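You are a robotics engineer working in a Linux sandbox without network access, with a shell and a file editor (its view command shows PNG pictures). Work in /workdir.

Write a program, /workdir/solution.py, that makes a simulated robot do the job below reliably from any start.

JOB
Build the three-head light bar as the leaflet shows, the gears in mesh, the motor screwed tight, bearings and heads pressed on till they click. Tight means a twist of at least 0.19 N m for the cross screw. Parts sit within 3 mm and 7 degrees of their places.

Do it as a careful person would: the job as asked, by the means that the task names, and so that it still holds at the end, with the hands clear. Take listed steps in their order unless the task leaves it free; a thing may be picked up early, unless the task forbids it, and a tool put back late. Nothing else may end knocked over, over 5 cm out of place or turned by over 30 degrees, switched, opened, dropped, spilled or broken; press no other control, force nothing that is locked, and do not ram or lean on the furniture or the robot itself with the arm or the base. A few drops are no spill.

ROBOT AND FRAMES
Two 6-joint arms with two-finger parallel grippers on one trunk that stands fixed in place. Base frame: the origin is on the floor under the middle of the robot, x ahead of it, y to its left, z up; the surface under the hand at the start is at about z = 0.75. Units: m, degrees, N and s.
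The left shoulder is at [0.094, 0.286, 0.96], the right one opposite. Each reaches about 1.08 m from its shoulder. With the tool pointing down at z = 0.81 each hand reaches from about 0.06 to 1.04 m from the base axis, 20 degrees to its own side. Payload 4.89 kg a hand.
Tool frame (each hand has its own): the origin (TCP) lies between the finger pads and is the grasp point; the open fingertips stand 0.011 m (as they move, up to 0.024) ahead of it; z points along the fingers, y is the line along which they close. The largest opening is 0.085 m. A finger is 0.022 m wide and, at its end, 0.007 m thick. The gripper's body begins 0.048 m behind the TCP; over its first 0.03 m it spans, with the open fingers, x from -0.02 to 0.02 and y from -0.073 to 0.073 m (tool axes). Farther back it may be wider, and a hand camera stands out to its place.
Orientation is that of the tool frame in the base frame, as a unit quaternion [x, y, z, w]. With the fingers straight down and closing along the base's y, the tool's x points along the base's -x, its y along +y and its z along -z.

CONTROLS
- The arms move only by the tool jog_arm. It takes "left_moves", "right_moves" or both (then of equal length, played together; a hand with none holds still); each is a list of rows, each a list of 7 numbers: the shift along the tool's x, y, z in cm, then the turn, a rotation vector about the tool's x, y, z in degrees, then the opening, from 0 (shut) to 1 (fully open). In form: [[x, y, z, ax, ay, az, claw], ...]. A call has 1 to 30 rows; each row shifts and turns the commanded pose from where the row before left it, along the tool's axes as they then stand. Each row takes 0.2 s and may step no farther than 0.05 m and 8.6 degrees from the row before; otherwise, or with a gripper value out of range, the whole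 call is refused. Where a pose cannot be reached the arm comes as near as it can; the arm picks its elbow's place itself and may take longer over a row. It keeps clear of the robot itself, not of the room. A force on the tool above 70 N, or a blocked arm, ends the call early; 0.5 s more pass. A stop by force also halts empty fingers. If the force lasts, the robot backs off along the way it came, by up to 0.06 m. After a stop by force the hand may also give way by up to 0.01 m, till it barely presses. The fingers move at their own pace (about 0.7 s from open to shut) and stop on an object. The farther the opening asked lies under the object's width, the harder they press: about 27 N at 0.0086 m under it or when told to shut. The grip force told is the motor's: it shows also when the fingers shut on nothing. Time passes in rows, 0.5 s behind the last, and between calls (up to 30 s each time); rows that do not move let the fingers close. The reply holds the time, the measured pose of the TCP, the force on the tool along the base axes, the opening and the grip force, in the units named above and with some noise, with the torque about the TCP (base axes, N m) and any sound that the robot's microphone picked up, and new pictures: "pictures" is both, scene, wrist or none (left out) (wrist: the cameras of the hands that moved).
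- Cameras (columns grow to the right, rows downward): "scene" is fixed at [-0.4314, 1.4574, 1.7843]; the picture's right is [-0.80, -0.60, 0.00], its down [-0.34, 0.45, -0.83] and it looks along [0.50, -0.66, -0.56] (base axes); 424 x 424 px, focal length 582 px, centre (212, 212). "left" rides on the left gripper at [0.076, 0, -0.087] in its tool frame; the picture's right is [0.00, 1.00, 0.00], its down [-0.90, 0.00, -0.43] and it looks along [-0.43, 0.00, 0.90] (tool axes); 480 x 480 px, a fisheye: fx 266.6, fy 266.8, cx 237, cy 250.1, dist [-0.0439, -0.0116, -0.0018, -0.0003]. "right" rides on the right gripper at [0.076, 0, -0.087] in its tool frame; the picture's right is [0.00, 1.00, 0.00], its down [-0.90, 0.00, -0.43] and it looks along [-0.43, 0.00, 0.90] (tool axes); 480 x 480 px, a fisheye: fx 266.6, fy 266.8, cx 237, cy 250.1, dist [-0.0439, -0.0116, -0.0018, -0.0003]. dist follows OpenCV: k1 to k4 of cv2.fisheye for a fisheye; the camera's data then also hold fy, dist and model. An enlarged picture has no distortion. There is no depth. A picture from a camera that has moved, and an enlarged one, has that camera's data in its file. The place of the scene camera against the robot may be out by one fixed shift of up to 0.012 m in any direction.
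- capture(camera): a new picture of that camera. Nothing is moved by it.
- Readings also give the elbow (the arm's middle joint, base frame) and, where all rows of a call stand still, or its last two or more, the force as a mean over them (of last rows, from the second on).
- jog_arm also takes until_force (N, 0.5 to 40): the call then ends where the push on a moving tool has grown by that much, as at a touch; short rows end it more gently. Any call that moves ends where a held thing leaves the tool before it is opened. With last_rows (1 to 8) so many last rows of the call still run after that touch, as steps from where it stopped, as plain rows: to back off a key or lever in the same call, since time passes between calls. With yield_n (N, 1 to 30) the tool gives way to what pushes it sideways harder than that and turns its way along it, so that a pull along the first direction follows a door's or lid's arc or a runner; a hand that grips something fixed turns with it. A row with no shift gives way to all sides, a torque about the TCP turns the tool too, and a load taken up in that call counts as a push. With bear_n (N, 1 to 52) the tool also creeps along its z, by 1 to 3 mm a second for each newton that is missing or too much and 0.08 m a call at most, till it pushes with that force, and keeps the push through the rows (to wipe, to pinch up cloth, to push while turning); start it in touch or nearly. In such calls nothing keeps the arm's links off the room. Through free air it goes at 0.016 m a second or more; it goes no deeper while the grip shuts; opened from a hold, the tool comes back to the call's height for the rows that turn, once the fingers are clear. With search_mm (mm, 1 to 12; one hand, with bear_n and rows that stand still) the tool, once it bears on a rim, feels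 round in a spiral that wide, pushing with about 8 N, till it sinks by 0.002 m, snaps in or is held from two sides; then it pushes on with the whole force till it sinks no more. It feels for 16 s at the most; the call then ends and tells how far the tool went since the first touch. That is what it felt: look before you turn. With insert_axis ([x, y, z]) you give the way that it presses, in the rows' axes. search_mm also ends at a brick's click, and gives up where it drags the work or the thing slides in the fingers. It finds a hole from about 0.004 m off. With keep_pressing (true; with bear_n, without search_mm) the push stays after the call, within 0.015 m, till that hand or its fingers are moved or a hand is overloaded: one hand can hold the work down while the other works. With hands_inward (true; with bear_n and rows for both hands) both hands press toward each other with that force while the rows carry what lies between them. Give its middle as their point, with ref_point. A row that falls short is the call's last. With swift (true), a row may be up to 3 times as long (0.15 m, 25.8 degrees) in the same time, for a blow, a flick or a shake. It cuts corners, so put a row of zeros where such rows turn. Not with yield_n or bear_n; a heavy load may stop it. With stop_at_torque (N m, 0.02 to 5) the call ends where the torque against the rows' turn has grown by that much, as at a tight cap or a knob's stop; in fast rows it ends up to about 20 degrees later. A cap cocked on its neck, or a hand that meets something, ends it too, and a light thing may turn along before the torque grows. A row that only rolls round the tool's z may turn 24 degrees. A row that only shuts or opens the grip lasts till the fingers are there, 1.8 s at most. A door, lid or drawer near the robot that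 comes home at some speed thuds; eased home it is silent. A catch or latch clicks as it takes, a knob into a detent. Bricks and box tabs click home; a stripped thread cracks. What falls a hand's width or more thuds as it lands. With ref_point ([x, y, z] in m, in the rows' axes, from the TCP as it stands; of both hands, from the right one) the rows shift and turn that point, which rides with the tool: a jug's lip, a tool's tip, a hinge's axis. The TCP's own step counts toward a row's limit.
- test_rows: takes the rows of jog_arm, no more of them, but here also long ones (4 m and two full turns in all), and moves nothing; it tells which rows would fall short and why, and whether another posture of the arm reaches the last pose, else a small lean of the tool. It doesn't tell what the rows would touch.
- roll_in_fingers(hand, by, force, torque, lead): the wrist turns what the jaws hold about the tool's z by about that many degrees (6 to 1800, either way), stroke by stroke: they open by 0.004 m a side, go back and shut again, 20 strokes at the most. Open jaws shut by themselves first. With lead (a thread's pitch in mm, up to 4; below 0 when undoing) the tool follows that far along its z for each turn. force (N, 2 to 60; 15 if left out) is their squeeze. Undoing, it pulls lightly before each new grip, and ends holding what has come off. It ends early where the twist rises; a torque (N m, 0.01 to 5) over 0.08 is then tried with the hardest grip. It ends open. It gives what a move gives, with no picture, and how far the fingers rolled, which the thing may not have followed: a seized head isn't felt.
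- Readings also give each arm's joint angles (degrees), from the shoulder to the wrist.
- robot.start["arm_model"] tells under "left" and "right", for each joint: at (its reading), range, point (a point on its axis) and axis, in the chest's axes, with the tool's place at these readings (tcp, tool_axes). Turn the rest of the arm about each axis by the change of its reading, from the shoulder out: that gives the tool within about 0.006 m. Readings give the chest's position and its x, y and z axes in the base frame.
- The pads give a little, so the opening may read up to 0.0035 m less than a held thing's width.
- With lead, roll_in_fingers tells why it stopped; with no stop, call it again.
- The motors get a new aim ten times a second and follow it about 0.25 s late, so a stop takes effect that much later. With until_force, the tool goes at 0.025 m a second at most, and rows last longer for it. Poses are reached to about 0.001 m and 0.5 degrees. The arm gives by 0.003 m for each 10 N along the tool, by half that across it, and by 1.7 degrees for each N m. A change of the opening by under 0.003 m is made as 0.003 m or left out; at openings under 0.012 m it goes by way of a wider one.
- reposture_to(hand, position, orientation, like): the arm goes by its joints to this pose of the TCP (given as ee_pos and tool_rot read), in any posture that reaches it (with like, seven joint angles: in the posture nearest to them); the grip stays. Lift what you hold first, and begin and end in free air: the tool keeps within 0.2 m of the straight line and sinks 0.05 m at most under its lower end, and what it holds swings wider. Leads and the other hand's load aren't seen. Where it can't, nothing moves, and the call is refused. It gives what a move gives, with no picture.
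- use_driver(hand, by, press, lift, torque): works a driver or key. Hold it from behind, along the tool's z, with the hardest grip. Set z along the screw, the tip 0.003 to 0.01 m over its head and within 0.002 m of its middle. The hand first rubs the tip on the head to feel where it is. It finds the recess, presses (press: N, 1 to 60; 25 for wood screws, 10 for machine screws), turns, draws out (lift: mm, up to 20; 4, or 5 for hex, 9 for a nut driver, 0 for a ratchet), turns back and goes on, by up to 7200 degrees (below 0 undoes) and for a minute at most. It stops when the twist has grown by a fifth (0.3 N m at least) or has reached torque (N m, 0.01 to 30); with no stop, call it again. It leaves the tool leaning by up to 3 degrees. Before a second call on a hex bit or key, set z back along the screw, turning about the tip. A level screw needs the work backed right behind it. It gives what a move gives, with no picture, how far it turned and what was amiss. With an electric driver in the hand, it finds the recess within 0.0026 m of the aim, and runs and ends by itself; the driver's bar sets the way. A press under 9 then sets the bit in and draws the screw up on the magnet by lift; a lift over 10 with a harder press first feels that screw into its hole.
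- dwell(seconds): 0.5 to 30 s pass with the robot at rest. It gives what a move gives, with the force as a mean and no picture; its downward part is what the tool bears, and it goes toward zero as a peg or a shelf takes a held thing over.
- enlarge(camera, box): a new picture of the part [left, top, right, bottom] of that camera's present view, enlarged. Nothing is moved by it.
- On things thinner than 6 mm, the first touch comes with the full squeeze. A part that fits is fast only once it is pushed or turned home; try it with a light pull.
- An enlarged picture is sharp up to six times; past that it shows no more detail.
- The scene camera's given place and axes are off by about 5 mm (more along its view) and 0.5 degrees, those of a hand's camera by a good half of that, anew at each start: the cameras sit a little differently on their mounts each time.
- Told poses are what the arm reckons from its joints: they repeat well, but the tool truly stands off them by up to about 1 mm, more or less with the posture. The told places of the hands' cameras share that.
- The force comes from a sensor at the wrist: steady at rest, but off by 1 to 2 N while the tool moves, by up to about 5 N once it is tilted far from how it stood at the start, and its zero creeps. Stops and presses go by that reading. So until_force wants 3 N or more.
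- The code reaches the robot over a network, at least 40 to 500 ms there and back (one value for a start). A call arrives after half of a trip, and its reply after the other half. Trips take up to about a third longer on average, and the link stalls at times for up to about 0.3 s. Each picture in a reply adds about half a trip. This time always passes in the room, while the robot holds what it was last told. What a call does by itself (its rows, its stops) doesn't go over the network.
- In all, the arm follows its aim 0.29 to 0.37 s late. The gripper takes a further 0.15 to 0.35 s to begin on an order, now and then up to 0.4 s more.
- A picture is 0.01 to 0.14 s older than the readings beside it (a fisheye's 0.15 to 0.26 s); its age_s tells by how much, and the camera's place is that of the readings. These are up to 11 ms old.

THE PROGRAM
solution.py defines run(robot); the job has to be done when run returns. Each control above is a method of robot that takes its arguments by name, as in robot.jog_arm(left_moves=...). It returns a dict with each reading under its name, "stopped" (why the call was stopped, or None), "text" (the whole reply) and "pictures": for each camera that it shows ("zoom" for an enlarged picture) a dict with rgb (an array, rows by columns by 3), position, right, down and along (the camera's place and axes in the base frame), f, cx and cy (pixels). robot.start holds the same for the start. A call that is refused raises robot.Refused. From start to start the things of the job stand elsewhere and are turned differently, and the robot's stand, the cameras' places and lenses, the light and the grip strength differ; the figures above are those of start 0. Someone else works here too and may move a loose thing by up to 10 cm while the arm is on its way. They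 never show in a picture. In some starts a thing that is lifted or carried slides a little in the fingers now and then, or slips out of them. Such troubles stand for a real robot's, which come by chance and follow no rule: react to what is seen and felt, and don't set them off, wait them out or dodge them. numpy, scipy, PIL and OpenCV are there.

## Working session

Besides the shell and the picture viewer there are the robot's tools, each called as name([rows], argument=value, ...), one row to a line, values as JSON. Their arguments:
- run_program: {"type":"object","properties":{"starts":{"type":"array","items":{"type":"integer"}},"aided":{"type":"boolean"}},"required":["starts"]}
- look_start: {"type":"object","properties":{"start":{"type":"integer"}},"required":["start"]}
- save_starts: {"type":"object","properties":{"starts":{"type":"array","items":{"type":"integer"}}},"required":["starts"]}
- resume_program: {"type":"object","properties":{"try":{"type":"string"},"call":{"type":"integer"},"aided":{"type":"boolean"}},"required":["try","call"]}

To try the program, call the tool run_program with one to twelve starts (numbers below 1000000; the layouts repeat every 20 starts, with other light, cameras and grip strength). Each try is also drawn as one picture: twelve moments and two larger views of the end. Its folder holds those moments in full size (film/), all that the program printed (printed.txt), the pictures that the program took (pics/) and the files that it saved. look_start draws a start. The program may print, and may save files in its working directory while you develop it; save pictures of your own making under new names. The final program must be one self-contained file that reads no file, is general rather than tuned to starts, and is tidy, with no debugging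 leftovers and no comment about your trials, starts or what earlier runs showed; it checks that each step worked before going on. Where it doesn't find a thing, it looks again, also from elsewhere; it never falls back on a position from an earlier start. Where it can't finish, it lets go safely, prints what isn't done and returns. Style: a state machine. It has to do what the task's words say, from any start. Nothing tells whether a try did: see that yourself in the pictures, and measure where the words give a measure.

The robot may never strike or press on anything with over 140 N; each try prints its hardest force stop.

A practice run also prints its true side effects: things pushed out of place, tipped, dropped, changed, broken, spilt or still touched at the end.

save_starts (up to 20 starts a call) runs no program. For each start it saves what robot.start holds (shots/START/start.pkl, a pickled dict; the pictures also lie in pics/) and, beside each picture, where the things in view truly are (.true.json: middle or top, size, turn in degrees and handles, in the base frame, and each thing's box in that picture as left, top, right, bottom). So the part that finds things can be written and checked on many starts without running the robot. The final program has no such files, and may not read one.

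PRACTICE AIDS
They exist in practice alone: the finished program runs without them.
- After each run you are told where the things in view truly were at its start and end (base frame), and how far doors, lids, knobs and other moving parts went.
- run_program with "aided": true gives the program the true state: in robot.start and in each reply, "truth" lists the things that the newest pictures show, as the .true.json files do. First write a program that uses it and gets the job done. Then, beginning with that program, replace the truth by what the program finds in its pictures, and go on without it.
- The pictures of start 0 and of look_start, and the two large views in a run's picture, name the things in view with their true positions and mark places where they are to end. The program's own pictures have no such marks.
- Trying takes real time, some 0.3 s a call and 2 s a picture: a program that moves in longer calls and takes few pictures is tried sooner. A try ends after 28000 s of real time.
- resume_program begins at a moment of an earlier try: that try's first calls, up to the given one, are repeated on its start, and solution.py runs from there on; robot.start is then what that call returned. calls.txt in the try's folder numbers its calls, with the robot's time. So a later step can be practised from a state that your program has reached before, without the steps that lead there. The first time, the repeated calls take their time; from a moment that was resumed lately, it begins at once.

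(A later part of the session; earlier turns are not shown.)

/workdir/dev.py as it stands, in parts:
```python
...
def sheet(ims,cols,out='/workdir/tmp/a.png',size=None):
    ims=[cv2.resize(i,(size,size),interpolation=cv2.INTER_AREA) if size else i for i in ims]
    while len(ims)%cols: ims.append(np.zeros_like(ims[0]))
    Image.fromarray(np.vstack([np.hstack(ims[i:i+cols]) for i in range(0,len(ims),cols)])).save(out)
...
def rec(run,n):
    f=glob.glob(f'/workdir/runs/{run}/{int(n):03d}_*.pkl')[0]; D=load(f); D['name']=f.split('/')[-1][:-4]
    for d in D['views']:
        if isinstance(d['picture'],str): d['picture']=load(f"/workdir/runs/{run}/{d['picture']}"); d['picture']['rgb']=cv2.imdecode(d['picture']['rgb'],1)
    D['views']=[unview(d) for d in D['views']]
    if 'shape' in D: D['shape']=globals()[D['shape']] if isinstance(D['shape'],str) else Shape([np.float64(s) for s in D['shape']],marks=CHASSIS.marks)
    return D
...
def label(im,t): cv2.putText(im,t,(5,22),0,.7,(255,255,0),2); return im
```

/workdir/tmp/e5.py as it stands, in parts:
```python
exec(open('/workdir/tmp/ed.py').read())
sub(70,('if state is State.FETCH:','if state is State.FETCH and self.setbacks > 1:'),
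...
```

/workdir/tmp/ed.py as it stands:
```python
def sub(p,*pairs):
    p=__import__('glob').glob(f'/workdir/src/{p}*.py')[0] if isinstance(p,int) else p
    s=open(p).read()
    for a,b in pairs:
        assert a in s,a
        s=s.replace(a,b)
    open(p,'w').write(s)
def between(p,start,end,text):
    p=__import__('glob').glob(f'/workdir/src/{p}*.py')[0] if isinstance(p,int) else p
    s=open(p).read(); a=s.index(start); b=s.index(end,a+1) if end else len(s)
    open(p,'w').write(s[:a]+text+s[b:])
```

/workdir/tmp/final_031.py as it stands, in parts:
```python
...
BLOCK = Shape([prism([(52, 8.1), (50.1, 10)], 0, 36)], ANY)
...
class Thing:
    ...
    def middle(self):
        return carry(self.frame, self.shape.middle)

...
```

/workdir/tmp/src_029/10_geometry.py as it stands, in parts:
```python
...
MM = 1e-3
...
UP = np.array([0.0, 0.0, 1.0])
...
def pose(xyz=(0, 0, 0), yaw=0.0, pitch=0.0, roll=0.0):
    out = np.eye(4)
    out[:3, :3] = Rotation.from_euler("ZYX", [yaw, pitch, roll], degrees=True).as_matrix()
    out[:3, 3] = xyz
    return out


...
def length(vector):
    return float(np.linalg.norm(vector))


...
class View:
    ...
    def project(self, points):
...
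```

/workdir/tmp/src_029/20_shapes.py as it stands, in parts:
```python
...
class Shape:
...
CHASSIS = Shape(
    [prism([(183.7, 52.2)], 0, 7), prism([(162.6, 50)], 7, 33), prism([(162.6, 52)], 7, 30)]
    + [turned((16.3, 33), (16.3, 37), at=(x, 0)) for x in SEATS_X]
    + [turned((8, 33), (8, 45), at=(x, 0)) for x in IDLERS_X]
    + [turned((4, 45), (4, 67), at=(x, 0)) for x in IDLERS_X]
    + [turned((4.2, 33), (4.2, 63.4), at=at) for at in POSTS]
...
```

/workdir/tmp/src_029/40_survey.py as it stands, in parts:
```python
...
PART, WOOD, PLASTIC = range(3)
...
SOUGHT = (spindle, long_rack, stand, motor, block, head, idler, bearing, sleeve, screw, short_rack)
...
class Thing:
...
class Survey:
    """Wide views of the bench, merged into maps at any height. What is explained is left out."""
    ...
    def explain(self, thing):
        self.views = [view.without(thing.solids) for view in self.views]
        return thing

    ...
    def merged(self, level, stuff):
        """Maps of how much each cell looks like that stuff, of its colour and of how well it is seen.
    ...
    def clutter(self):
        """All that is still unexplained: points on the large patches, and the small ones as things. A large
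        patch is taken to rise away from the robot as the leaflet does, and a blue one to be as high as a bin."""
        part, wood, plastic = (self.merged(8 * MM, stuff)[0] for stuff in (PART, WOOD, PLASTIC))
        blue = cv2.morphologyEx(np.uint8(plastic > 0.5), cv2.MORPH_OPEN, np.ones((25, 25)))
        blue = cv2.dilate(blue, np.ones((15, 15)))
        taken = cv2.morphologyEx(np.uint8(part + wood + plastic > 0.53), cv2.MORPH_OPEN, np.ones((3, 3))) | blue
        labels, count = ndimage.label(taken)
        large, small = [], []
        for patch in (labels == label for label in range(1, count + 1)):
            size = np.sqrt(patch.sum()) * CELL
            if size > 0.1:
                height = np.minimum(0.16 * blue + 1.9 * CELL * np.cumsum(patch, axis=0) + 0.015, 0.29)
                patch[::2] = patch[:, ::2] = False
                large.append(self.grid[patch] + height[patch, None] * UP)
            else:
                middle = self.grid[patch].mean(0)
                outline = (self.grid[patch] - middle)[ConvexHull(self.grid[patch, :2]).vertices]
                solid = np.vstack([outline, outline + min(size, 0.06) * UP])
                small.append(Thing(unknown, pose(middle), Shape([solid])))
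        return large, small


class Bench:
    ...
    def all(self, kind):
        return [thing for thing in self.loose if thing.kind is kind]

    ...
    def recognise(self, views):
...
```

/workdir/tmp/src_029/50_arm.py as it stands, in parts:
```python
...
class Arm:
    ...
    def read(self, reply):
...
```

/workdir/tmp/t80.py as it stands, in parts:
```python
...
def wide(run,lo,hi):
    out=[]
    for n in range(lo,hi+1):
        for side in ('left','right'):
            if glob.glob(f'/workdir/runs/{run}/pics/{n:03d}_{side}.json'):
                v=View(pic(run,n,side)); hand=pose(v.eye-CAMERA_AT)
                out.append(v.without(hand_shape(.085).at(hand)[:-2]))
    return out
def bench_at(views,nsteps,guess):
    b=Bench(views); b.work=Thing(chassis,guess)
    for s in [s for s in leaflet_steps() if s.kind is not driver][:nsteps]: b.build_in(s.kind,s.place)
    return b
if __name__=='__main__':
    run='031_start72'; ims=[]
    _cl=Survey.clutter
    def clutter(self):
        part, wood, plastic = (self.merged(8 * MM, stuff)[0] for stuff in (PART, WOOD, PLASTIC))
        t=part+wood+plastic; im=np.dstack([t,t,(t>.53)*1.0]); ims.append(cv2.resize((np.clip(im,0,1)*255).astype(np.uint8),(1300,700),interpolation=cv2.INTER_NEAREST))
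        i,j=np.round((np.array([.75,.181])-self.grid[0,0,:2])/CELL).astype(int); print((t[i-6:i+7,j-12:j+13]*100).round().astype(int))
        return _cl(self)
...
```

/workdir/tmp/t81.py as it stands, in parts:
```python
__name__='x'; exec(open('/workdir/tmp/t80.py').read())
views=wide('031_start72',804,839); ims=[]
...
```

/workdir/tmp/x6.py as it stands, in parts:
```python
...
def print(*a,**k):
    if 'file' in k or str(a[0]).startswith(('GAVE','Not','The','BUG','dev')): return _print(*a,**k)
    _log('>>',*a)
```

View /workdir/tmp/a.png

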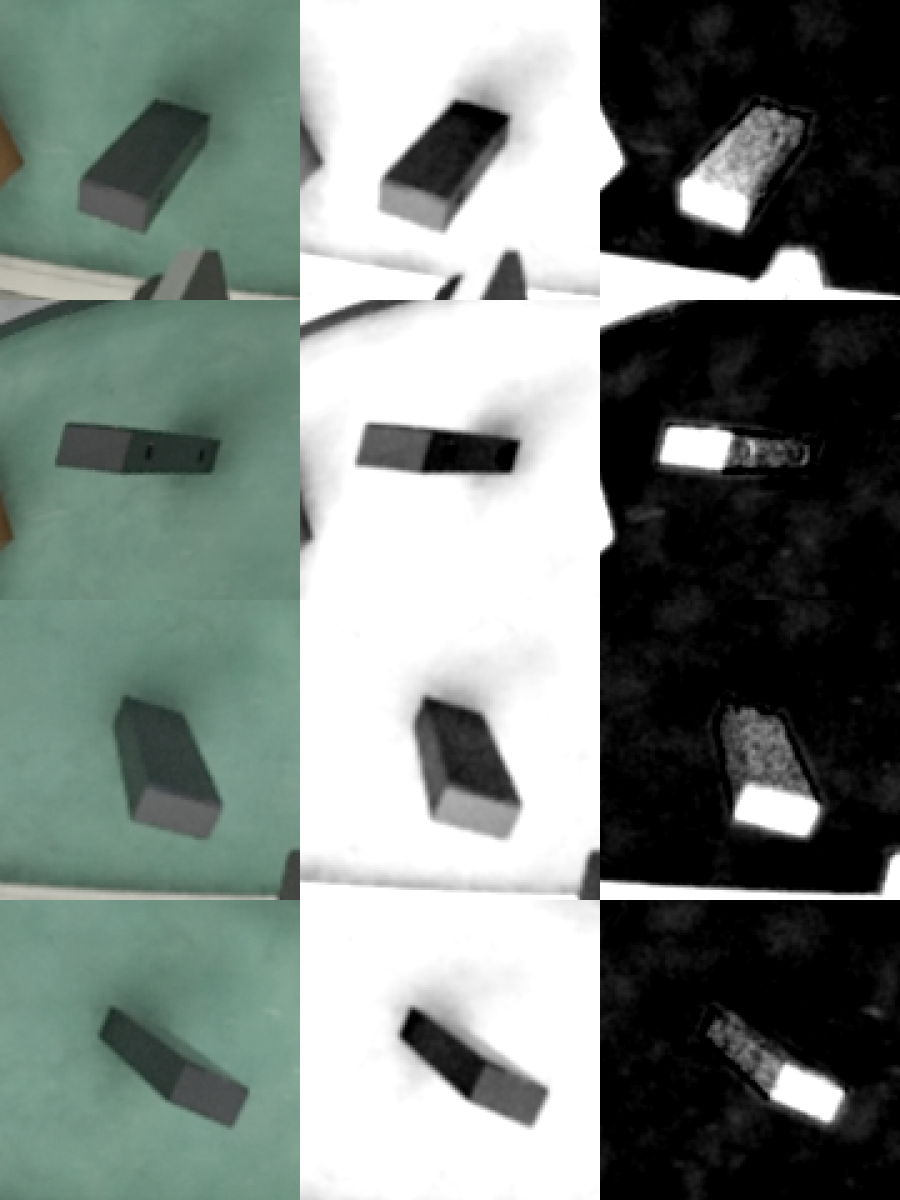

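```bash
cd /workdir; cat tmp/ed.py; nproc; python3 - <<'E'
exec(open('/workdir/tmp/ed.py').read())
sub(40,('''        patch is taken to rise away from the robot as the leaflet does, and a blue one to be as high as a bin."""
        part, wood, plastic = (self.merged(8 * MM, stuff)[0] for stuff in (PART, WOOD, PLASTIC))
''','''        patch is taken to rise away from the robot as the leaflet does, and a blue one to be as high as a bin."""
        part, wood, plastic = (self.merged(8 * MM, stuff)[0] for stuff in (PART, WOOD, PLASTIC))
        upended = self.upended()
'''),
('''np.ones((3, 3))) | blue
''','''np.ones((3, 3))) | blue | upended
'''),
('''                solid = np.vstack([outline, outline + min(size, 0.06) * UP])
''','''                solid = np.vstack([outline, outline + (0.105 if upended[patch].any() else min(size, 0.06)) * UP])
'''),
('''    def clutter(self):
''','''    def upended(self):
        """A map of where a block stands on its end. Its sides mirror the bench's green, but are dark all the way up."""
        tints = [self.merged(level * MM, PART)[1] for level in (10, 70)]
        dark = np.all([(tint[..., 0] < -0.7) & (tint[..., 2] < 0.3) for tint in tints], axis=0)
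        return cv2.morphologyEx(np.uint8(dark), cv2.MORPH_OPEN, np.ones((5, 5)))

    def clutter(self):
'''))
E
sed -i 's/ims.append(cv2.resize((np.clip(im,0,1)/im[...,0]=self.upended(); print("cells",self.upended().sum()); ims.append(cv2.resize((np.clip(im,0,1)/; s/; print((t\[i-6.*$//' tmp/t80.py; python3 tmp/t80.py; cat devlog.py; sed -n 20,45p src/50_arm*; awk 'length>120' src/*.py
```

```text
def sub(p,*pairs):
    p=__import__('glob').glob(f'/workdir/src/{p}*.py')[0] if isinstance(p,int) else p
    s=open(p).read()
    for a,b in pairs:
        assert a in s,a
        s=s.replace(a,b)
    open(p,'w').write(s)
def between(p,start,end,text):
    p=__import__('glob').glob(f'/workdir/src/{p}*.py')[0] if isinstance(p,int) else p
    s=open(p).read(); a=s.index(start); b=s.index(end,a+1) if end else len(s)
    open(p,'w').write(s[:a]+text+s[b:])
2
18
[0.592 0.194 0.75 ] 85.50597381591798
cells 230
[0.592 0.194 0.75 ] -94.49402618408203
spindle rack [0.686 0.539 0.758] 106
driver stand [ 0.762 -0.005  0.785] 72
driver [ 0.762 -0.005  0.894] 53
screw rack [0.47  0.024 0.758] 50
unknown thing [0.75  0.184 0.802] 58
18
[0.592 0.192 0.75 ] 85.50597381591798
cells 230
[0.592 0.192 0.75 ] -94.49402618408203
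spindle rack [0.686 0.542 0.758] 106
driver stand [ 0.763 -0.005  0.785] 72
driver [ 0.763 -0.005  0.894] 53
screw rack [0.47  0.024 0.758] 50
unknown thing [0.75  0.184 0.802] 57


# ---- development only ----
import pickle as _pk, time as _time, io as _io, base64 as _b64, zlib as _zl
from PIL import Image as _Image
np.set_printoptions(precision=2,suppress=True,linewidth=200)
_LOG=[]; _N={'calls':0,'t':0,'pic':0,'tag':''}
def _log(*a):
    with open('log.txt','a') as f: print(f"[{_N['calls']} t{_N['t']:.0f}]",*a,file=f)
def _extra(o):
    return [l.replace('the force on the tool changed by as much as was asked','TOUCH').split('; the commanded pose')[0] for l in o['text'].split('\n') if not l.startswith(('left_','right_','chest','time_s','left joints allow','right joints allow','taken')) and 'has an f, cx' not in l]
class _Proxy:
    def __init__(s,r): s._r=r; s.start=r.start; s.Refused=r.Refused
    def __getattr__(s,n):
        f=getattr(s._r,n)
        def g(**k):
            o=f(**k); _N['calls']+=1; _N['t']=o.get('time_s',_N['t'])
            if n in('jog_arm','use_driver','test_rows','roll_in_fingers','reposture_to'):
                side='right' if 'right_moves' in k or k.get('hand')=='right' else 'left'; opt={a:b for a,b in k.items() if 'moves' not in a and a not in('hand','press','lift')}; opt.pop('ref_point',0); ex=_extra(o)
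                if (opt or ex) and side+'_ee_pos' in o: _log('   ',opt,(np.array(o[side+'_ee_pos'])*1000).round(1),'F',o.get(side+'_mean force',o[side+'_wrist_force']),'w',o[side+'_grip_width'],*(('T',o[side+'_ft_torque'],'ypr',Rotation.from_matrix(Rotation.from_quat(o[side+'_tool_rot']).as_matrix()@FLIP).as_euler('ZYX',degrees=True).round(1)) if n=='use_driver' or 'ref_point' in k else ()),*ex)
            if o.get('truth'):
                with open('truth.pkl','ab') as _f: _pk.dump((_N['calls'],_N['t'],(n,{a:b for a,b in o.items() if a.endswith(('_ee_pos','_tool_rot','_grip_width'))}),o['truth']),_f)
            return o
        return g
def _dump(name,**kw):
    _N['pic']+=1; n=f"{_N['pic']:03d}_{_N['tag']}_{name}"
    with open(n+'.pkl','wb') as f: _pk.dump(kw,f)
    return n
def _pic(p):
    if 'file' not in p:
        _N['rgb']=_N.get('rgb',0)+1; p['file']=f"rgb{_N['rgb']:04d}.pkl"
        with open(p['file'],'wb') as f: _pk.dump({**p,'rgb':cv2.imencode('.png',p['rgb'],[cv2.IMWRITE_PNG_COMPRESSION,1])[1]},f)
    return p['file']
def _vd(v): return dict(picture=_pic(v.picture),frame=v.frame,hidden=np.packbits(v.hidden))
def _shape_name(sh): return next((n for n,v in globals().items() if v is sh),None) or [np.float32(s) for s in sh.solids]
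_fit_pose,_fit_edges=fit_pose,fit_edges
_CTX={}
def fit_pose(views,shape,frame,*a,**k):
    f=_fit_pose(views,shape,frame,*a,**k)
    if views[0].dist is None:
        sn=_shape_name(shape); H=_CTX['job'].arm.frame if frame[2,3]>.5 else np.eye(4)
        n=_dump('fit',views=[_vd(v) for v in views],shape=sn,prior=frame,frame=f.frame,hand=_CTX['job'].arm.frame,match=f.match,width=_CTX['job'].arm.width)
        _log('    fit',n[:3],sn if isinstance(sn,str) else 'work',f'm{f.match:.2f}','d',H[:3,:3].T@f.step[:3]*1000,'r',np.degrees(H[:3,:3].T@f.step[3:]),'at',(f.frame[:3,3]*1000).round(1),'inhand',((inverse(H)@f.frame)[:3,3]*1000).round(1))
    return f
def fit_edges(views,shape,arrange,spread,reaches):
    before=[_vd(v) for v in views]; f=_fit_edges(views,shape,arrange,spread,reaches)
    if len(spread)==12: _log('    cal',_dump('cal',views=[_vd(v) for v in views],before=before,shape=_shape_name(shape),frame=f.frame,prior=arrange(np.zeros(12))[0],match=f.match)[:3],len(views),f'm{f.match:.2f}',f.step*1000)
    return f
_rec,_str=Bench.recognise,Bench.strays
def _bd(B): return dict(low=B.low,high=B.high,work=B.work and B.work.frame,solids=B.work and _shape_name(B.work.shape),built=[k.name for k in B.built],loose=[(t.kind.name,t.frame,*([t.shape.solids] if t.kind is unknown else [])) for t in B.loose],clutter=B.clutter)
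def _recognise(B,views,*a):
    before=_bd(B)
    try: _rec(B,views,*a)
    finally: _log('    bench',_dump('survey',views=[_vd(v) for v in views],bench=_bd(B),before=before)[:3],len(B.loose),'+',len(B.built),'clutter',[len(c) for c in B.clutter],[(round(t.shape.reach*1000),(t.middle[:2]*1000).round()) for t in B.all(unknown)])
def _strays(B,view,near):
    r=_str(B,view,near)
    if r: _log('    strays',_dump('strays',views=[_vd(view)],bench=_bd(B),near=near)[:3],[(round(t.shape.height*1000),t.middle*1000) for t in r])
    return r
Bench.recognise,Bench.strays=_recognise,_strays
_KEEP={n:v for n,v in globals().items() if isinstance(v,(Kind,Shape)) or n.endswith('_grasp') or n in('Job','Arm','Bench','Thing','Grasp','Step','Shape','State','Handling','Mark')}
_KEEP.update({'State.'+s.name:s for s in State})
class _P(_pk.Pickler):
    def persistent_id(s,o):
        if isinstance(o,_Proxy): return 'robot'
        if isinstance(o,View): return 'none'
        if isinstance(o,np.ndarray) and o.shape==(480,480,3): return 'rgb'
        return next((n for n,v in _KEEP.items() if v is o),None)
class _U(_pk.Unpickler):
    def persistent_load(s,n): return _CTX['robot'] if n=='robot' else None if n=='none' else np.zeros((480,480,3),np.uint8) if n=='rgb' else _KEEP[n]
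def _wrap(name,f):
    def g(job,*a):
        _CTX['job']=job; _N['tag']=(job.step.text.replace(' ','') if job.steps else 'end')[:14]+'_'+name
        _log(name.upper(),job.step.text if job.steps else '',f'cpu{_time.process_time():.0f}',*((job.grasp.arm.side,job.find_grasp.__name__,f'merit{job.grasp.merit:.1f} yaw{yaw_of(job.grasp.frame):.0f} tilt{tilt_of(job.grasp.frame):.0f}') if name=='fetch' else ()))
        if name in('choose','recover','drive','align','survey','search'):
            if job.bench.work: job.bench.work.shape.__dict__.pop('points',None) if job.bench.work.shape is not CHASSIS and False else None
            with open(f"state_{_N['calls']:04d}_{name}.pkl",'wb') as o: _P(o).dump(job)
        if _N['t']>TMAX or job.setbacks>SMAX: _log('DEV LIMIT'); print('dev limit'); return None
        if STOP and job.steps and job.step.text.startswith(STOP): job.use(None); return None
        try: return f(job,*a)
        except (Trouble,job.robot.Refused): raise
        except Exception: import traceback; _log(traceback.format_exc()); print('BUG',traceback.format_exc()[-140:]); return None
    return g
for _s in State: setattr(Job,_s.name.lower(),_wrap(_s.name.lower(),getattr(Job,_s.name.lower())))
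def print(*a,**k):
    import builtins
    if 'file' in k: return builtins.print(*a,**k)
    _log('>>',*a)
    if a[0]!='done:': builtins.print(f"[{_N['calls']} t{_N['t']:.0f} {_N['tag']}]",' '.join(map(str,a))[:150])
TMAX=2300; SMAX=9; RESUME=None; STOP=None; SKIP=()
def run(robot):
    robot=_CTX['robot']=_Proxy(robot)
    if RESUME:
        _N['calls']=RESUME[0]; job=_U(_io.BytesIO(_zl.decompress(_b64.b64decode(RESUME[2])))).load()
        for arm in job.arms: arm.read(robot.start) if 'left_ee_pos' in robot.start else None
        job.survey=lambda: (job.__dict__.pop('survey'),State[RESUME[1].upper()])[1]
    else: job=Job(robot)
    job.steps=[s for s in job.steps if not any(k in s.text for k in SKIP)]
    job.run()
    return shape.corners, [planes[planes[:, 2] < 0.9] for planes in pieces]


class Arm:
    def __init__(self, robot, side):
        self.robot, self.side = robot, side
        self.clicks = 0
        self.read(robot.start)
        self.aim = self.frame.copy()
        self.opening = min(self.width, WIDEST)
        self.load = None                    # the thing in the fingers
        self.held = np.eye(4)               # its frame in the hand frame
        self.lens = robot.start["pictures"][side]
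        self.mount = inverse(self.frame) @ View.told_frame(self.lens)
        self.mount_error = np.eye(4)
        model = robot.start["arm_model"][side]
        points, across = np.array(model["point"]), np.array(model["axis"][1])
        links = np.diff(points[[1, 3, 4]], axis=0)
        self.base = robot.start["chest position"] + points[0]
        self.span = np.linalg.norm(links - np.outer(links @ across, across), axis=1).sum()
        self.side_offset = (points[6] - points[0]) @ across
        self.wrist_link = abs((points[6] - points[5]) @ model["axis"][5])
        self.hand_length = abs((points[5] - model["tcp"]) @ model["axis"][6])

    def read(self, reply):
        self.frame = pose(reply[self.side + "_ee_pos"])
        taken = cv2.morphologyEx(np.uint8(part + wood + plastic > 0.53), cv2.MORPH_OPEN, np.ones((3, 3))) | blue | upended
```

save_starts(starts=[72])

```text
shots/72: start.pkl, pics/000_scene.true.json, pics/000_right.true.json, pics/000_left.true.json
```

```bash
cd /workdir; python3 - <<'E'
exec(open('/workdir/tmp/ed.py').read())
sub(40,(''' | blue | upended
        labels, count = ndimage.label(taken)
''','''
        labels, count = ndimage.label(taken | blue | upended)
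'''))
E
awk 'length>120' src/*.py
cat > tmp/t82.py <<'E'
# does the new map fire on recorded surveys, once the known things are explained?
exec(open('/workdir/dev.py').read())
K={k.name:k for k in (*SOUGHT,driver)}
files=sorted(glob.glob('/workdir/runs/02[1-8]_*/[0-9]*_survey.pkl')); print(len(files),flush=True)
for f in files[int(sys.argv[1])::2]:
    run,n=f.split('/')[-2],f.split('/')[-1].split('_')[0]
    try: D=rec(run,n)
    except Exception as e: print('skip',run,n,type(e).__name__); continue
    B=D['bench']
    if B['work'] is None: continue
    sh=CHASSIS if isinstance(B['solids'],str) else Shape([np.float64(s) for s in B['solids']])
    things=[Thing(chassis,B['work'],sh)]+[Thing(K[t[0]],t[1]) for t in B['loose'] if t[0] in K]
    s=Survey(D['views'],B['low'],B['high'])
    for t in things: s.explain(t)
    u=s.upended(); L,c=ndimage.label(u)
    print(run,n,len(B['built']),'unknown',sum(t[0] not in K for t in B['loose']),'FIRES' if c else '-',[(int((L==i).sum()),s.grid[L==i].mean(0)[:2].round(3)) for i in range(1,c+1)],flush=True)
E
export OMP_NUM_THREADS=1; (timeout 400 python3 tmp/t82.py 0 > tmp/o0.txt 2>&1 & timeout 400 python3 tmp/t82.py 1 > tmp/o1.txt 2>&1; wait); head -1 tmp/o0.txt; cat tmp/o[01].txt | wc -l; grep -c "unknown [1-9]" tmp/o[01].txt; grep -h "FIRES\|Error" tmp/o[01].txt | sort | cut -c1-220 | head -40
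```

```text
271
273
tmp/o0.txt:31
tmp/o1.txt:27
023_start5 006 0 unknown 2 FIRES [(157, array([0.582, 0.582])), (47, array([0.59 , 0.606]))]
024_start0 006 0 unknown 1 FIRES [(112, array([0.767, 0.727])), (58, array([0.76 , 0.706]))]
024_start0 008 0 unknown 1 FIRES [(41, array([0.76 , 0.711])), (35, array([0.766, 0.728]))]
024_start0 021 2 unknown 1 FIRES [(36, array([0.759, 0.711]))]
027_start47 029 3 unknown 1 FIRES [(205, array([0.61 , 0.249])), (25, array([0.606, 0.286]))]
027_start47 048 4 unknown 1 FIRES [(129, array([0.658, 0.356]))]
027_start47 221 10 unknown 1 FIRES [(115, array([0.589, 0.012])), (280, array([0.63 , 0.003]))]
027_start47 283 11 unknown 1 FIRES [(129, array([0.589, 0.013])), (256, array([0.626, 0.003]))]
027_start47 312 11 unknown 1 FIRES [(35, array([ 0.586, -0.002])), (30, array([0.595, 0.012])), (205, array([0.625, 0.004]))]
027_start47 341 11 unknown 1 FIRES [(40, array([0.588, 0.005])), (220, array([0.624, 0.005]))]
027_start47 370 11 unknown 1 FIRES [(117, array([0.588, 0.011])), (282, array([0.628, 0.003]))]
027_start47 399 11 unknown 1 FIRES [(36, array([0.589, 0.005])), (220, array([0.625, 0.005]))]
027_start48 042 3 unknown 1 FIRES [(45, array([0.705, 0.433])), (25, array([0.706, 0.418]))]
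027_start48 066 5 unknown 1 FIRES [(83, array([0.615, 0.562])), (30, array([0.617, 0.534]))]
```

```bash
cd /workdir; sed -n 93,330p src/60_plan*; grep -n "^BLOCK" -A5 src/20_shapes*; sed -n 1,55p src/70_job*
```

```text
@dataclass
class Grasp:
    arm: Arm
    thing: Thing
    frame: np.ndarray       # of the hand
    width: float
    rest: np.ndarray        # how the thing is to be put down on the bench; None if it is to be built in
    slack: float = 0        # between each open finger and the thing
    merit: float = 0


def turns(kind, gripped=False):
    """The turns of a thing that make no difference to its place, or to a grip on it."""
    period = kind.period if kind.period >= 60 or (kind.period and not gripped) else 10
    return [pose(yaw=yaw) for yaw in np.arange(0, 359, period)]


def lying(shape, spot, rest):
    """The frame of a shape that lies on a spot, turned like the rest."""
    frame = shifted(rest, spot - carry(rest, shape.middle))
    return shifted(frame, (spot[2] - carry(frame, shape.corners)[:, 2].min()) * UP)


def look_pose(frame, thing):
    """The hand drawn back from a grip far enough to see the thing."""
    rise = max(thing.top + 0.055, BENCH_Z + 0.115) - frame[2, 3]
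    return frame @ pose(rise * UP)


def best_grasp(bench, arm, thing, grasps):
    """The one with most room for the open hand; among equals the one least turned and tilted."""
    obstacles = bench.obstacles(but=thing)
    obstacles = obstacles[(np.abs(obstacles - thing.middle).max(1) < 0.2) | (obstacles[:, 2] > BENCH_Z + 0.05)]
    possible = []
    for grasp in grasps:
        frame = grasp.frame
        if any(differ(frame, failed, 0.03) < 8 * MM for failed in bench.failed_grips):
            continue
        if arm.posture(frame) and arm.posture(look_pose(frame, thing)) and arm.posture(shifted(frame, 0.1 * UP)):
            merit = grasp.merit - abs(arm.turn_to(frame)) / 150 - tilt_of(frame) / 20
            for slack in (6 * MM, 4.5 * MM, 3 * MM):
                room = min(slack, arm.clearance(frame, grasp.width + 2 * slack, obstacles))
                if room > 1 * MM:
                    possible.append(replace(grasp, slack=slack, merit=merit + room / MM))
                if room == slack or room < -3 * MM:
                    break
    return max(possible, key=lambda grasp: grasp.merit, default=None)


def final_grasp(bench, arm, thing):
    """A grip from which the thing can be built in."""
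    handling = HANDLING[thing.kind]
    return best_grasp(bench, arm, thing, [
        Grasp(arm, thing, thing.frame @ turn @ handling.grip(), handling.width * MM, None)
        for turn in turns(thing.kind, True) if tilt_of(thing.frame) < 35])


def passing_grasp(bench, arm, thing):
    """A grip, leaning if need be, that serves to put a standing thing where it is easier to take."""
    handling = HANDLING[thing.kind]
    grips = [(replace(handling, tip_z=tip_z, offset=offset, pitch=pitch).grip(), merit - abs(offset) / 20)
             for pitch in (0, -15, 15, -25, 25) for offset in np.unique(np.linspace(-1.2, 1.2, 9) * handling.offset)
             for tip_z, merit in ((handling.tip_z, 0), (thing.shape.height / MM - 8, -4))]
    return best_grasp(bench, arm, thing, [
        Grasp(arm, thing, thing.frame @ turn @ grip, handling.width * MM, np.eye(4), merit=merit)
        for turn in turns(thing.kind, True) for grip, merit in grips if tilt_of(thing.frame) < 35])


def height_of_hand(frame, opening):
    """Of its lowest corner."""
    return carry(frame, hand_hull(round(opening / MM))[0])[:, 2].min()


def pinch(arm, thing, tips, rest):
    """The grip with the fingertips at about that frame, centred on what lies between the pads; or None."""
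    local = carry(inverse(tips) @ thing.frame, thing.shape.points)
    across = local[(np.abs(local[:, 0]) < 11 * MM) & (local[:, 2] > 0), 1]
    if len(across) == 0 or (width := np.ptp(across)) > WIDEST - 0.015:
        return None
    frame = tips @ pose((0, across.min() + width / 2, finger_reach(width)))
    return Grasp(arm, thing, frame, width, rest) if height_of_hand(frame, width) > thing.floor + 0.8 * MM else None


def tippings(thing):
    """The ways to tip a fallen thing into a handier rest, about an axis along which the fingers can close.
    Each is (yaw of the hand, rest, rank of that rest)."""
    rests = [[pose(pitch=pitch, roll=roll) @ turn for turn in turns(thing.kind, True)]
             for pitch, roll in ((0, 0), *thing.kind.rests)]
    now = np.argmax([max(rest[2, :3] @ thing.frame[2, :3] for rest in alike) for alike in rests])
    for rank, alike in enumerate(rests[:now]):
        for rest in alike if rank else alike[:1]:
            rising = thing.frame[:3, :3] @ rest[2, :3]
            axis = np.abs(unit(np.cross(UP, rising)) @ thing.frame[:3, :3])
            if rising[2] > -0.7 and (axis.max() > 0.98 if thing.kind.period == 180 else axis[2] < 0.08):
                yield np.degrees(np.arctan2(rising[1], rising[0])), rest, rank


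def tipping_grasp(bench, arm, thing):
    """A leaning grip on a fallen thing, from which the hand tips it up by leaning the other way."""
    waist, grasps = carry(thing.frame, HANDLING[thing.kind].waist * MM * UP), []
    if waist[2] < thing.floor + 4 * MM:
        waist = 2 * thing.middle - waist
    facings = (0,) if thing.kind is driver else (0, 180)        # the camera has to see the driver from the side
    for (yaw, rest, rank), lean, facing in itertools.product(tippings(thing), range(30, 66, 5), facings):
        choices = []
        for depth, aside in ((18, 0), (12, 0), (8, 0), (8, 3), (6, 4.5), (4.5, 6.5), (3, 8)):
            if grasp := pinch(arm, thing, pose(waist, yaw, lean) @ pose((-aside * MM, 0, -depth * MM), facing), rest):
                put = lying(thing.shape, np.zeros(3), rest) @ inverse(thing.frame) @ grasp.frame
                gap = min(height_of_hand(put, grasp.width) / MM, 4)
                grasp.merit = gap / 2 + depth / 4 - (tilt_of(put) + max(tilt_of(put), lean)) / 20 - 5 * rank
                choices += [grasp] if gap > -12 else []
        grasps += sorted(choices, key=lambda grasp: grasp.merit)[-1:]
    return best_grasp(bench, arm, thing, grasps)


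def shifting_grasp(bench, arm, thing):
    """A grip from above, along or across a thing, that only serves to lay it elsewhere."""
    tips = np.r_[thing.middle[:2], max(thing.floor + 2.5 * MM, thing.top - 0.03)]
    yaws = [np.degrees(np.arctan2(y, x)) for x, y, z in thing.frame[:3, ::2].T if abs(z) < 0.8]
    end, grasps = max(0.65 * thing.shape.reach / MM - 11, 0), []
    for rise, aside, turn in itertools.product((0, 7, 18), (0, -7, 7, -end, end), range(0, 360, 90)):
        grasp = pinch(arm, thing, pose(tips, yaws[-1] + turn) @ pose((aside * MM, 0, rise * MM)), thing.frame)
        if grasp and tips[2] + rise * MM < thing.top - max(6 * MM, 0.4 * grasp.width):
            grasps.append(replace(grasp, merit=-(rise + abs(aside)) / 7))
    return best_grasp(bench, arm, thing, grasps)


def can_build(bench, arm, step):
    """Whether the arm reaches a step's place and some way over it."""
    site = bench.work.frame @ step.place
    over = site[:3, 3] + (HANDLING[step.kind].grip()[2, 3] + 0.075) * UP
    return arm.posture(pose(over, arm.bearing_to(site))) is not None


def placing_turn(bench, arm, step):
    """Of the turns that make no difference to the held thing at its place, the one that suits the hand."""
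    obstacles, choices = bench.obstacles(), []
    for turn in turns(step.kind):
        on_work = step.place @ turn @ inverse(arm.held)
        askew = min(abs(wrap(yaw_of(on_work) - yaw)) for yaw in step.yaws)
        frame = bench.work.frame @ on_work
        if arm.posture(frame) and arm.posture(shifted(frame, 0.06 * UP)):
            room = arm.clearance(shifted(frame, 0.012 * UP), arm.width + 0.01, obstacles) if askew < 30 else 0
            choices.append((min(room / MM, 4) - askew / 8 - abs(arm.turn_to(frame)) / 150, turn))
    if not choices:
        raise Trouble("its place is out of reach")
    return max(choices, key=lambda choice: choice[0])[1]


def resting_pose(bench, arm, builder, rest):
    """The hand's frame that puts the held thing in that rest on a free spot, where the builder can take it."""
    obstacles, thing = bench.obstacles(), arm.load
    spots = level_grid(bench.low + 0.07, bench.high - 0.07, 0.025).reshape(-1, 3)
    free = cKDTree(obstacles[:, :2]).query(spots[:, :2])[0] - thing.shape.reach
    off_range = np.abs(np.linalg.norm((spots - builder.base)[:, :2], axis=1) - 0.55) - 0.22
    costs = np.linalg.norm(spots - arm.frame[:3, 3], axis=1) + 10 * np.maximum(off_range, 0)
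    costs += 10 * np.maximum(0.05 - free, 0) + 100 * (free < 0.01)
    take = final_grasp if tilt_of(rest) < 35 else tipping_grasp
    for _ in range(20):
        spot = spots[costs.argmin()]
        costs += 0.3 * (np.linalg.norm(spots - spot, axis=1) < 0.06)
        frames = [lying(thing.shape, spot, pose(yaw=yaw) @ rest) @ inverse(arm.held) for yaw in range(0, 360, 30)]
        frames = [shifted(frame, max(BENCH_Z + 2.5 * MM - height_of_hand(frame, arm.width), 0) * UP)
                  for frame in frames]
        frames = [frame for frame in frames if arm.posture(frame) and arm.posture(shifted(frame, 0.1 * UP))
                  and arm.posture(frame @ pose(0.07 * UP))]
        for frame in sorted(frames, key=lambda frame: abs(arm.turn_to(frame))):
            if (arm.clearance(frame, arm.width + 0.012, obstacles) > 6 * MM
                    and take(bench, builder, Thing(thing.kind, frame @ arm.held))):
                return frame
    raise Trouble("there is no free spot on the bench")


def route(bench, arm, goal):
    """Frames that lead straight up, across over all that stands on the bench, and straight down."""
    if arm.posture(goal, 174) is None:
        raise Trouble(f"the {arm.side} arm does not reach")
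    start, turn = arm.aim, arm.turn_to(goal)
    obstacles = bench.obstacles()
    obstacles = obstacles[obstacles[:, 2] > BENCH_Z + 0.06]
    floor = BENCH_Z + (0.09 if bench.all(stand) else 0.23)
    leans = [Rotation.from_matrix((pose(yaw=-yaw_of(end)) @ end)[:3, :3]).as_rotvec() for end in (start, goal)]
    innermost = min(0.34, arm.range_to(start), arm.range_to(goal))
    body = hand_hull(round(arm.width / MM))[0]
    if arm.load:
        body = np.vstack([body, carry(arm.held, [(0, 0, 0), *arm.load.shape.corners])])

    def lifted(frame, at_end):
        """The frame raised till it is clear, or None."""
        lowest = carry(frame, body)[:, 2].min()
        needed = floor
        if arm.load and not at_end:
            off = np.linalg.norm((obstacles - (frame @ arm.held)[:3, 3])[:, :2], axis=1)
            needed = obstacles[off < arm.load.shape.radius + 0.03, 2].max(initial=floor - 0.02) + 0.02
        frame = shifted(frame, max(needed - lowest, 0) * UP)
        while arm.posture(frame, 180):
            if at_end or arm.clearance(frame, max(arm.width, arm.opening), obstacles) > 0.025:
                return frame
            frame = shifted(frame, 0.01 * UP)
        return None

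    frames = []
    count = 2 + int(max(apart(start, goal) / 0.04, abs(turn) / 8, 7 * length(leans[1] - leans[0])))
    for share in np.linspace(0, 1, count):
        spot = start[:3, 3] + share * (goal - start)[:3, 3]
        lean = leans[0] + share * (leans[1] - leans[0])
        frame = pose(spot, yaw_of(start) + share * turn) @ nudged(np.eye(4), np.r_[0, 0, 0, lean])
        outward = unit((spot - arm.base) * (1, 1, 0))
        frame = shifted(frame, max(innermost - arm.range_to(frame), 0) * outward)
        tries = (lifted(shifted(frame, aside * outward), share in (0, 1))
                 for aside in (0, 0.03, -0.03, 0.07, -0.07, -0.12, -0.2))
        frames.append(next((frame for frame in tries if frame is not None), None))
    if any(frame is None for frame in frames):
        raise Trouble(f"the {arm.side} arm finds no way")
    heights = ndimage.maximum_filter1d([frame[2, 3] for frame in frames], 3)
    heights = np.minimum(np.maximum.accumulate(heights), np.maximum.accumulate(heights[::-1])[::-1])
    for frame, height in zip(frames, heights):
        frame[2, 3] = height
        while arm.range_to(frame) > 0.6 and not arm.posture(frame, 180):
            frame[:2, 3] += 0.01 * unit(arm.base[:2] - frame[:2, 3])
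    return [frames[0], *frames, frames[-1], goal]
131:BLOCK = Shape([prism([(52, 8.1), (50.1, 10)], 0, 36)], ANY)
132-DRIVER = Shape(
133-    [turned((8, 91.8), (12.3, 95.8), (12.3, 99), (11, 113.4)),
134-     np.vstack([turned((11, 113.4), (11.7, 194), (10.5, 195.5)), turned((15.7, 142.5), (15.7, 182), count=6)])], BLUE)
135-STAND = Shape([prism([(35, 52.5)], 0, 70)], None, [Mark(mirrored([(35, 52.5)], 70), ANY), Mark(ring(5.2, 70), DARK)])
136-LONG_RACK = Shape([prism([(26, 102.5)], 0, 16)], RED)


# ---------------------------------------------------------------------------------------------
# Close looks
# ---------------------------------------------------------------------------------------------

GOOD_MATCH, FAIR_MATCH = 0.45, 0.3


def convinces(fit, kind):
    """Whether a wide search has found the thing; teeth and posts look a little like a screw."""
    return fit.match > (0.55 if kind is screw else GOOD_MATCH)


def spin_range(kind):
    return 4 if kind.period else 0.01


def slide_and_spin(views, kind, frame, ranges):
    """Finds a thing roughly near a frame; a gear's teeth may stand anyhow."""
    spins = np.unique(np.arange(-4, 4) / 8 * (kind.period if kind.period < 90 else 20))
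    return best_slide(views, kind.shape, [frame @ pose(yaw=spin) for spin in spins], ranges)


def locate(view, kind, frame):
    """Fits a thing that stands or lies at about that frame."""
    if kind is driver and tilt_of(frame) < 35:
        lean = (slide([view], DRIVER, frame, 8 * MM * LEVEL)[1] - frame)[:3, 3] / 0.11
        frame = nudged(frame, np.r_[0, 0, 0, np.cross(UP, lean)], 0.04 * UP)
        return fit_driver(view, frame, (1, 1, 0.5), (2, 2), 0.04 * UP)
    if tilt_of(frame) < 5:
        frame = slide_and_spin([view], kind, frame, 8 * MM * LEVEL)
        return fit_pose([view], kind.shape, frame, (3, 3, 0.3), (0.01, 0.01, spin_range(kind)))
    return fit_pose([view], kind.shape, slide([view], kind.shape, frame, 6 * MM * LEVEL)[1], (2, 2, 0.3), (1, 1, 4))


def right_way_up(view, frame):
    """An end block's frame, turned over if need be: the face that shows two holes is its underside."""
    upper = BLOCK.height if frame[2, 2] > 0 else 0
    spots = carry(frame, [(x * MM, 0, upper) for x in (-30, 30, -21, 21)])
    light = sample(view.smooth(2.0), view.project(spots)).sum(1)
    if abs(frame[2, 2]) > 0.9 and (light[:2] < 0.5 * light[2:]).all() == (frame[2, 2] > 0):
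        return frame @ pose(BLOCK.height * UP, roll=180)
    return frame


def leanings(kind):
    """The (pitch, roll) of ways in which a fallen thing may lean on another."""
    angles = range(15, min(max(map(max, kind.rests)) + 1, 180), 15)
    ways = [(angle, 0) for angle in angles]
    if kind.period == 180:
        ways += [(0, angle) for angle in angles] + [(angle, 90) for angle in (-30, -15, 15, 30)]
    return [way for way in ways if way not in kind.rests]
```

```bash
cd /workdir; cat > tmp/t83.py <<'E'
__name__='x'; exec(open('/workdir/tmp/t80.py').read())
K={k.name:k for k in (*SOUGHT,driver)}; ims=[]
def report(s,views,name):
    u=s.upended(); L,c=ndimage.label(u); M={l:s.merged(l*MM,PART) for l in (8,10,40,70,85)}
    for i in range(1,c+1):
        m=L==i; print(name,int(m.sum()),'part8',M[8][0][m].mean().round(2),*(f'{l}:{M[l][1][m].mean(0).round(2)}' for l in (10,40,70,85)))
    p=s.grid[u>0].mean(0)+.03*UP
    for v in sorted(views,key=lambda v:length((v.eye-p)[:2]))[:2]:
        q=np.clip(v.project(p).round().astype(int)-70,0,340); ims.append(label(cv2.resize((255*(v.picture['rgb'][q[1]:q[1]+140,q[0]:q[0]+140]/255)**.7).astype(np.uint8),(280,280)),name))
for run,n in [('023_start5',6),('024_start0',6),('027_start47',29),('027_start47',48),('027_start47',221),('027_start48',42),('027_start48',66)]:
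    D=rec(run,n); B=D['bench']
    sh=CHASSIS if isinstance(B['solids'],str) else Shape([np.float64(s) for s in B['solids']])
    s=Survey(D['views'],B['low'],B['high'])
    for t in [Thing(chassis,B['work'],sh)]+[Thing(K[t[0]],t[1]) for t in B['loose'] if t[0] in K]: s.explain(t)
    report(s,D['views'],f'{run[4:]} {n}')
_cl=Survey.clutter
for lo,hi in ((804,839),(867,903),(930,966)):
    views=wide('031_start72',lo,hi); b=bench_at(views,17,pose((.592,.194,.75),-94.5))
    Survey.clutter=lambda s:(report(s,views,f'72 {lo}'),_cl(s))[1]
    b.recognise(views)
sheet(ims[:16],4)
E
python3 tmp/t83.py
```

```text
start5 6 157 part8 0.53 10:[-1.31  0.16  0.08] 40:[-1.19  0.16  0.08] 70:[-1.    0.15  0.07] 85:[-0.87  0.14  0.07]
start5 6 47 part8 0.51 10:[-1.28  0.14  0.08] 40:[-1.03  0.1   0.06] 70:[-0.87  0.12  0.06] 85:[-0.75  0.09  0.05]
start0 6 112 part8 0.88 10:[-1.08  0.27  0.13] 40:[-1.1   0.26  0.13] 70:[-0.93  0.21  0.1 ] 85:[-0.85  0.19  0.09]
start0 6 58 part8 0.8 10:[-1.1   0.24  0.11] 40:[-1.17  0.23  0.11] 70:[-1.01  0.17  0.08] 85:[-0.79  0.11  0.05]
start47 29 205 part8 0.69 10:[-1.22  0.24  0.11] 40:[-1.18  0.25  0.12] 70:[-1.29  0.27  0.14] 85:[-1.13  0.26  0.12]
start47 29 25 part8 0.66 10:[-1.55  0.21  0.13] 40:[-1.46  0.25  0.15] 70:[-0.86  0.22  0.12] 85:[-0.69  0.22  0.11]
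start47 48 129 part8 0.85 10:[-1.03  0.23  0.11] 40:[-1.06  0.23  0.11] 70:[-0.93  0.2   0.11] 85:[-0.69  0.16  0.09]
start47 221 115 part8 0.89 10:[-1.22  0.3   0.16] 40:[-1.24  0.28  0.16] 70:[-1.01  0.23  0.13] 85:[-0.84  0.19  0.11]
start47 221 280 part8 0.77 10:[-1.17  0.28  0.11] 40:[-1.21  0.29  0.12] 70:[-1.07  0.24  0.1 ] 85:[-0.89  0.21  0.08]
start48 42 45 part8 0.98 10:[-1.09  0.36  0.1 ] 40:[-0.93  0.37  0.11] 70:[-1.11  0.25  0.11] 85:[-0.46  0.09  0.04]
start48 42 25 part8 1.0 10:[-1.04  0.33  0.14] 40:[-1.19  0.33  0.14] 70:[-0.85  0.18  0.08] 85:[-0.49  0.08  0.03]
start48 66 83 part8 0.53 10:[-1.05  0.15  0.08] 40:[-1.07  0.15  0.08] 70:[-1.03  0.15  0.08] 85:[-0.98  0.16  0.08]
start48 66 30 part8 0.63 10:[-1.12  0.16  0.08] 40:[-1.09  0.14  0.07] 70:[-0.98  0.14  0.06] 85:[-0.95  0.18  0.07]
72 804 230 part8 0.13 10:[-1.24  0.05  0.04] 40:[-1.22  0.08  0.05] 70:[-1.14  0.15  0.08] 85:[-1.02  0.21  0.1 ]
72 867 230 part8 0.1 10:[-1.23  0.04  0.03] 40:[-1.2   0.08  0.05] 70:[-1.12  0.14  0.08] 85:[-1.    0.2   0.11]
72 930 231 part8 0.11 10:[-1.24  0.05  0.04] 40:[-1.22  0.08  0.05] 70:[-1.13  0.14  0.08] 85:[-0.98  0.21  0.1 ]
```

View /workdir/tmp/a.png

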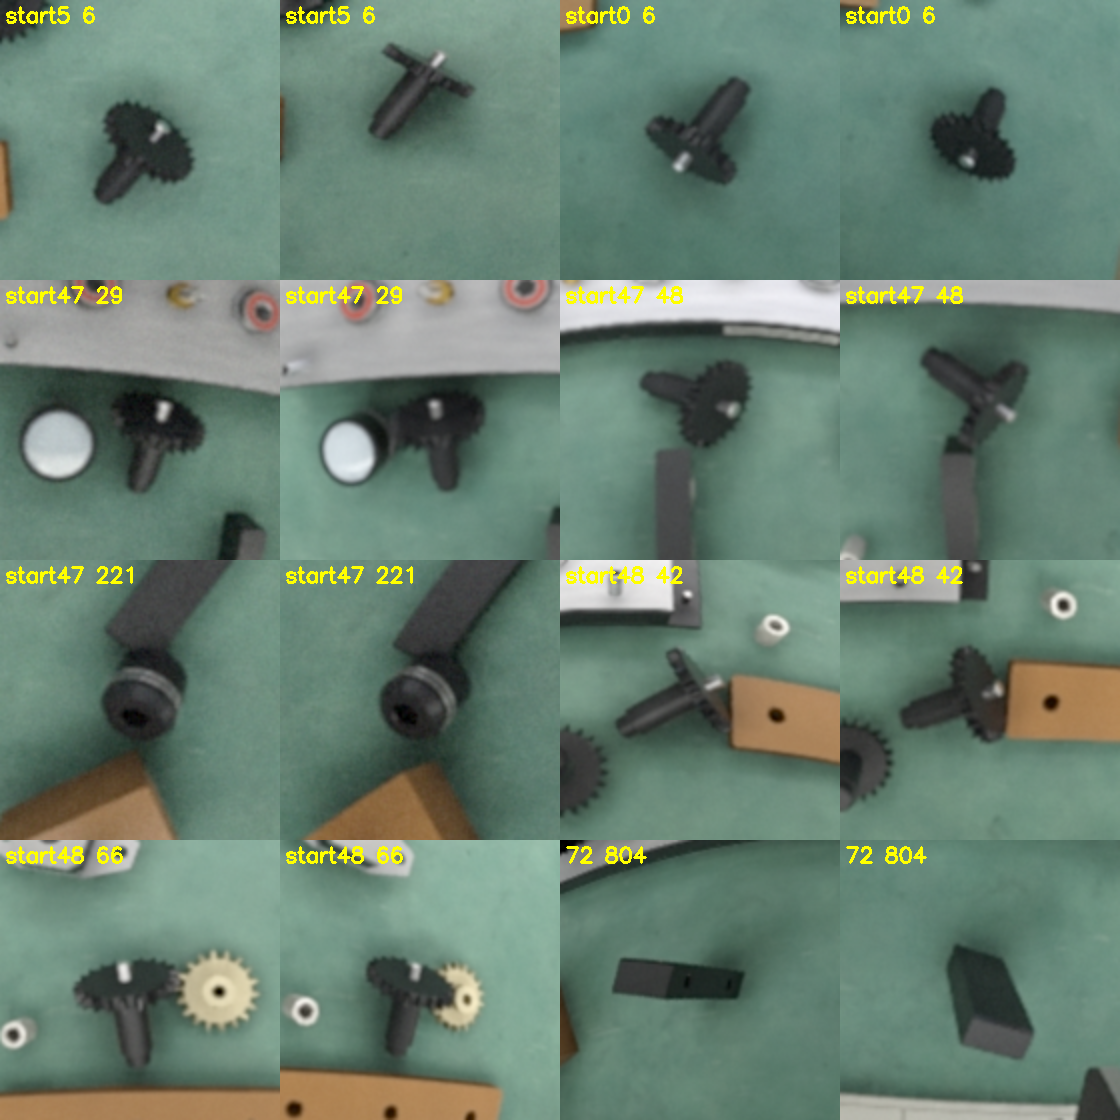

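```bash
cd /workdir; python3 - <<'E'
exec(open('/workdir/tmp/ed.py').read())
between(40,'    def upended(self):','    def clutter(self):','''    def upended(self):
        """A map of where a block stands on its end: its sides take the bench's tint, but are dark all the way up."""
        low, high = (self.merged(level * MM, PART)[1] for level in (10, 70))
        dark = (low[..., 0] < -0.7) & (high[..., 0] < -0.7) & (low[..., 1:].max(2) < 0.14)
        return cv2.morphologyEx(np.uint8(dark), cv2.MORPH_OPEN, np.ones((5, 5)))

''')
sub(40,('''        upended = self.upended()
''',''),
('taken | blue | upended)','taken | blue | self.upended())'),
('''                solid = np.vstack([outline, outline + (0.105 if upended[patch].any() else min(size, 0.06)) * UP])
''','''                height = min(size, 0.06) if (taken | blue)[patch].mean() > 0.5 else 2 * BLOCK.radius
                solid = np.vstack([outline, outline + height * UP])
'''))
sub(40,('''np.ones((3, 3)))
        labels, count = ndimage.label(taken | blue | self.upended())''','''np.ones((3, 3))) | blue
        labels, count = ndimage.label(taken | self.upended())'''),('(taken | blue)[patch]','taken[patch]'))
E
cat src/[1-8]*.py | diff tmp/final_031.py - ; awk 'length>120' src/*.py
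cat > tmp/t84.py <<'E'
__name__='x'; exec(open('/workdir/tmp/t80.py').read())
K={k.name:k for k in (*SOUGHT,driver)}; _up=Survey.upended
def show(s):
    out=[]
    for f in (lambda s:np.zeros(s.grid.shape[:2],np.uint8),_up):
        Survey.upended=f; out.append([((t.middle[:2]*1000).round().astype(int).tolist(),round(t.shape.height*1000),round(t.shape.radius*1000)) for t in _cl(s)[1]])
    return 'same' if out[0]==out[1] else out
_cl=Survey.clutter
for l in sorted(open('/workdir/tmp/o0.txt').readlines()+open('/workdir/tmp/o1.txt').readlines()):
    if 'FIRES' not in l: continue
    run,n=l.split()[:2]; D=rec(run,n); B=D['bench']
    sh=CHASSIS if isinstance(B['solids'],str) else Shape([np.float64(s) for s in B['solids']])
    s=Survey(D['views'],B['low'],B['high'])
    for t in [Thing(chassis,B['work'],sh)]+[Thing(K[t[0]],t[1]) for t in B['loose'] if t[0] in K]: s.explain(t)
    print(run,n,show(s))
for lo,hi in ((804,839),(867,903),(930,966),(993,1029)):
    views=wide('031_start72',lo,hi); b=bench_at(views,17,pose((.592,.194,.75),-94.5))
    Survey.clutter=lambda s:(print(72,lo,show(s)),_cl(s))[1]
    b.recognise(views)
E
python3 tmp/t84.py; sed -n 1,200p runs/031_start72/calls.txt | head -3; sed -n 735,743p runs/031_start72/calls.txt
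```

```text
723a724,729
>     def upended(self):
>         """A map of where a block stands on its end: its sides take the bench's tint, but are dark all the way up."""
>         low, high = (self.merged(level * MM, PART)[1] for level in (10, 70))
>         dark = (low[..., 0] < -0.7) & (high[..., 0] < -0.7) & (low[..., 1:].max(2) < 0.14)
>         return cv2.morphologyEx(np.uint8(dark), cv2.MORPH_OPEN, np.ones((5, 5)))
> 
731c737
<         labels, count = ndimage.label(taken)
---
>         labels, count = ndimage.label(taken | self.upended())
742c748,749
<                 solid = np.vstack([outline, outline + min(size, 0.06) * UP])
---
>                 height = min(size, 0.06) if taken[patch].mean() > 0.5 else 2 * BLOCK.radius
>                 solid = np.vstack([outline, outline + height * UP])
023_start5 006 same
024_start0 006 same
024_start0 008 same
024_start0 021 same
027_start47 029 same
027_start47 048 same
027_start47 221 same
027_start47 283 same
027_start47 312 same
027_start47 341 same
027_start47 370 same
027_start47 399 same
027_start48 042 same
027_start48 066 [[([634, 545], 41, 37)], [([632, 546], 42, 38)]]
72 804 [[], [([750, 184], 105, 24)]]
72 867 [[], [([750, 184], 105, 23)]]
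72 930 [[], [([750, 184], 105, 24)]]
72 993 [[], [([750, 184], 105, 24)]]
1 5.9 s jog_arm
2 8.8 s jog_arm
3 9.0 s capture
735 1626.3 s jog_arm
736 1630.1 s jog_arm
737 1632.0 s jog_arm
738 1633.5 s jog_arm
739 1635.5 s jog_arm
740 1637.2 s jog_arm
741 1639.1 s jog_arm
742 1641.2 s jog_arm
743 1645.3 s jog_arm
```

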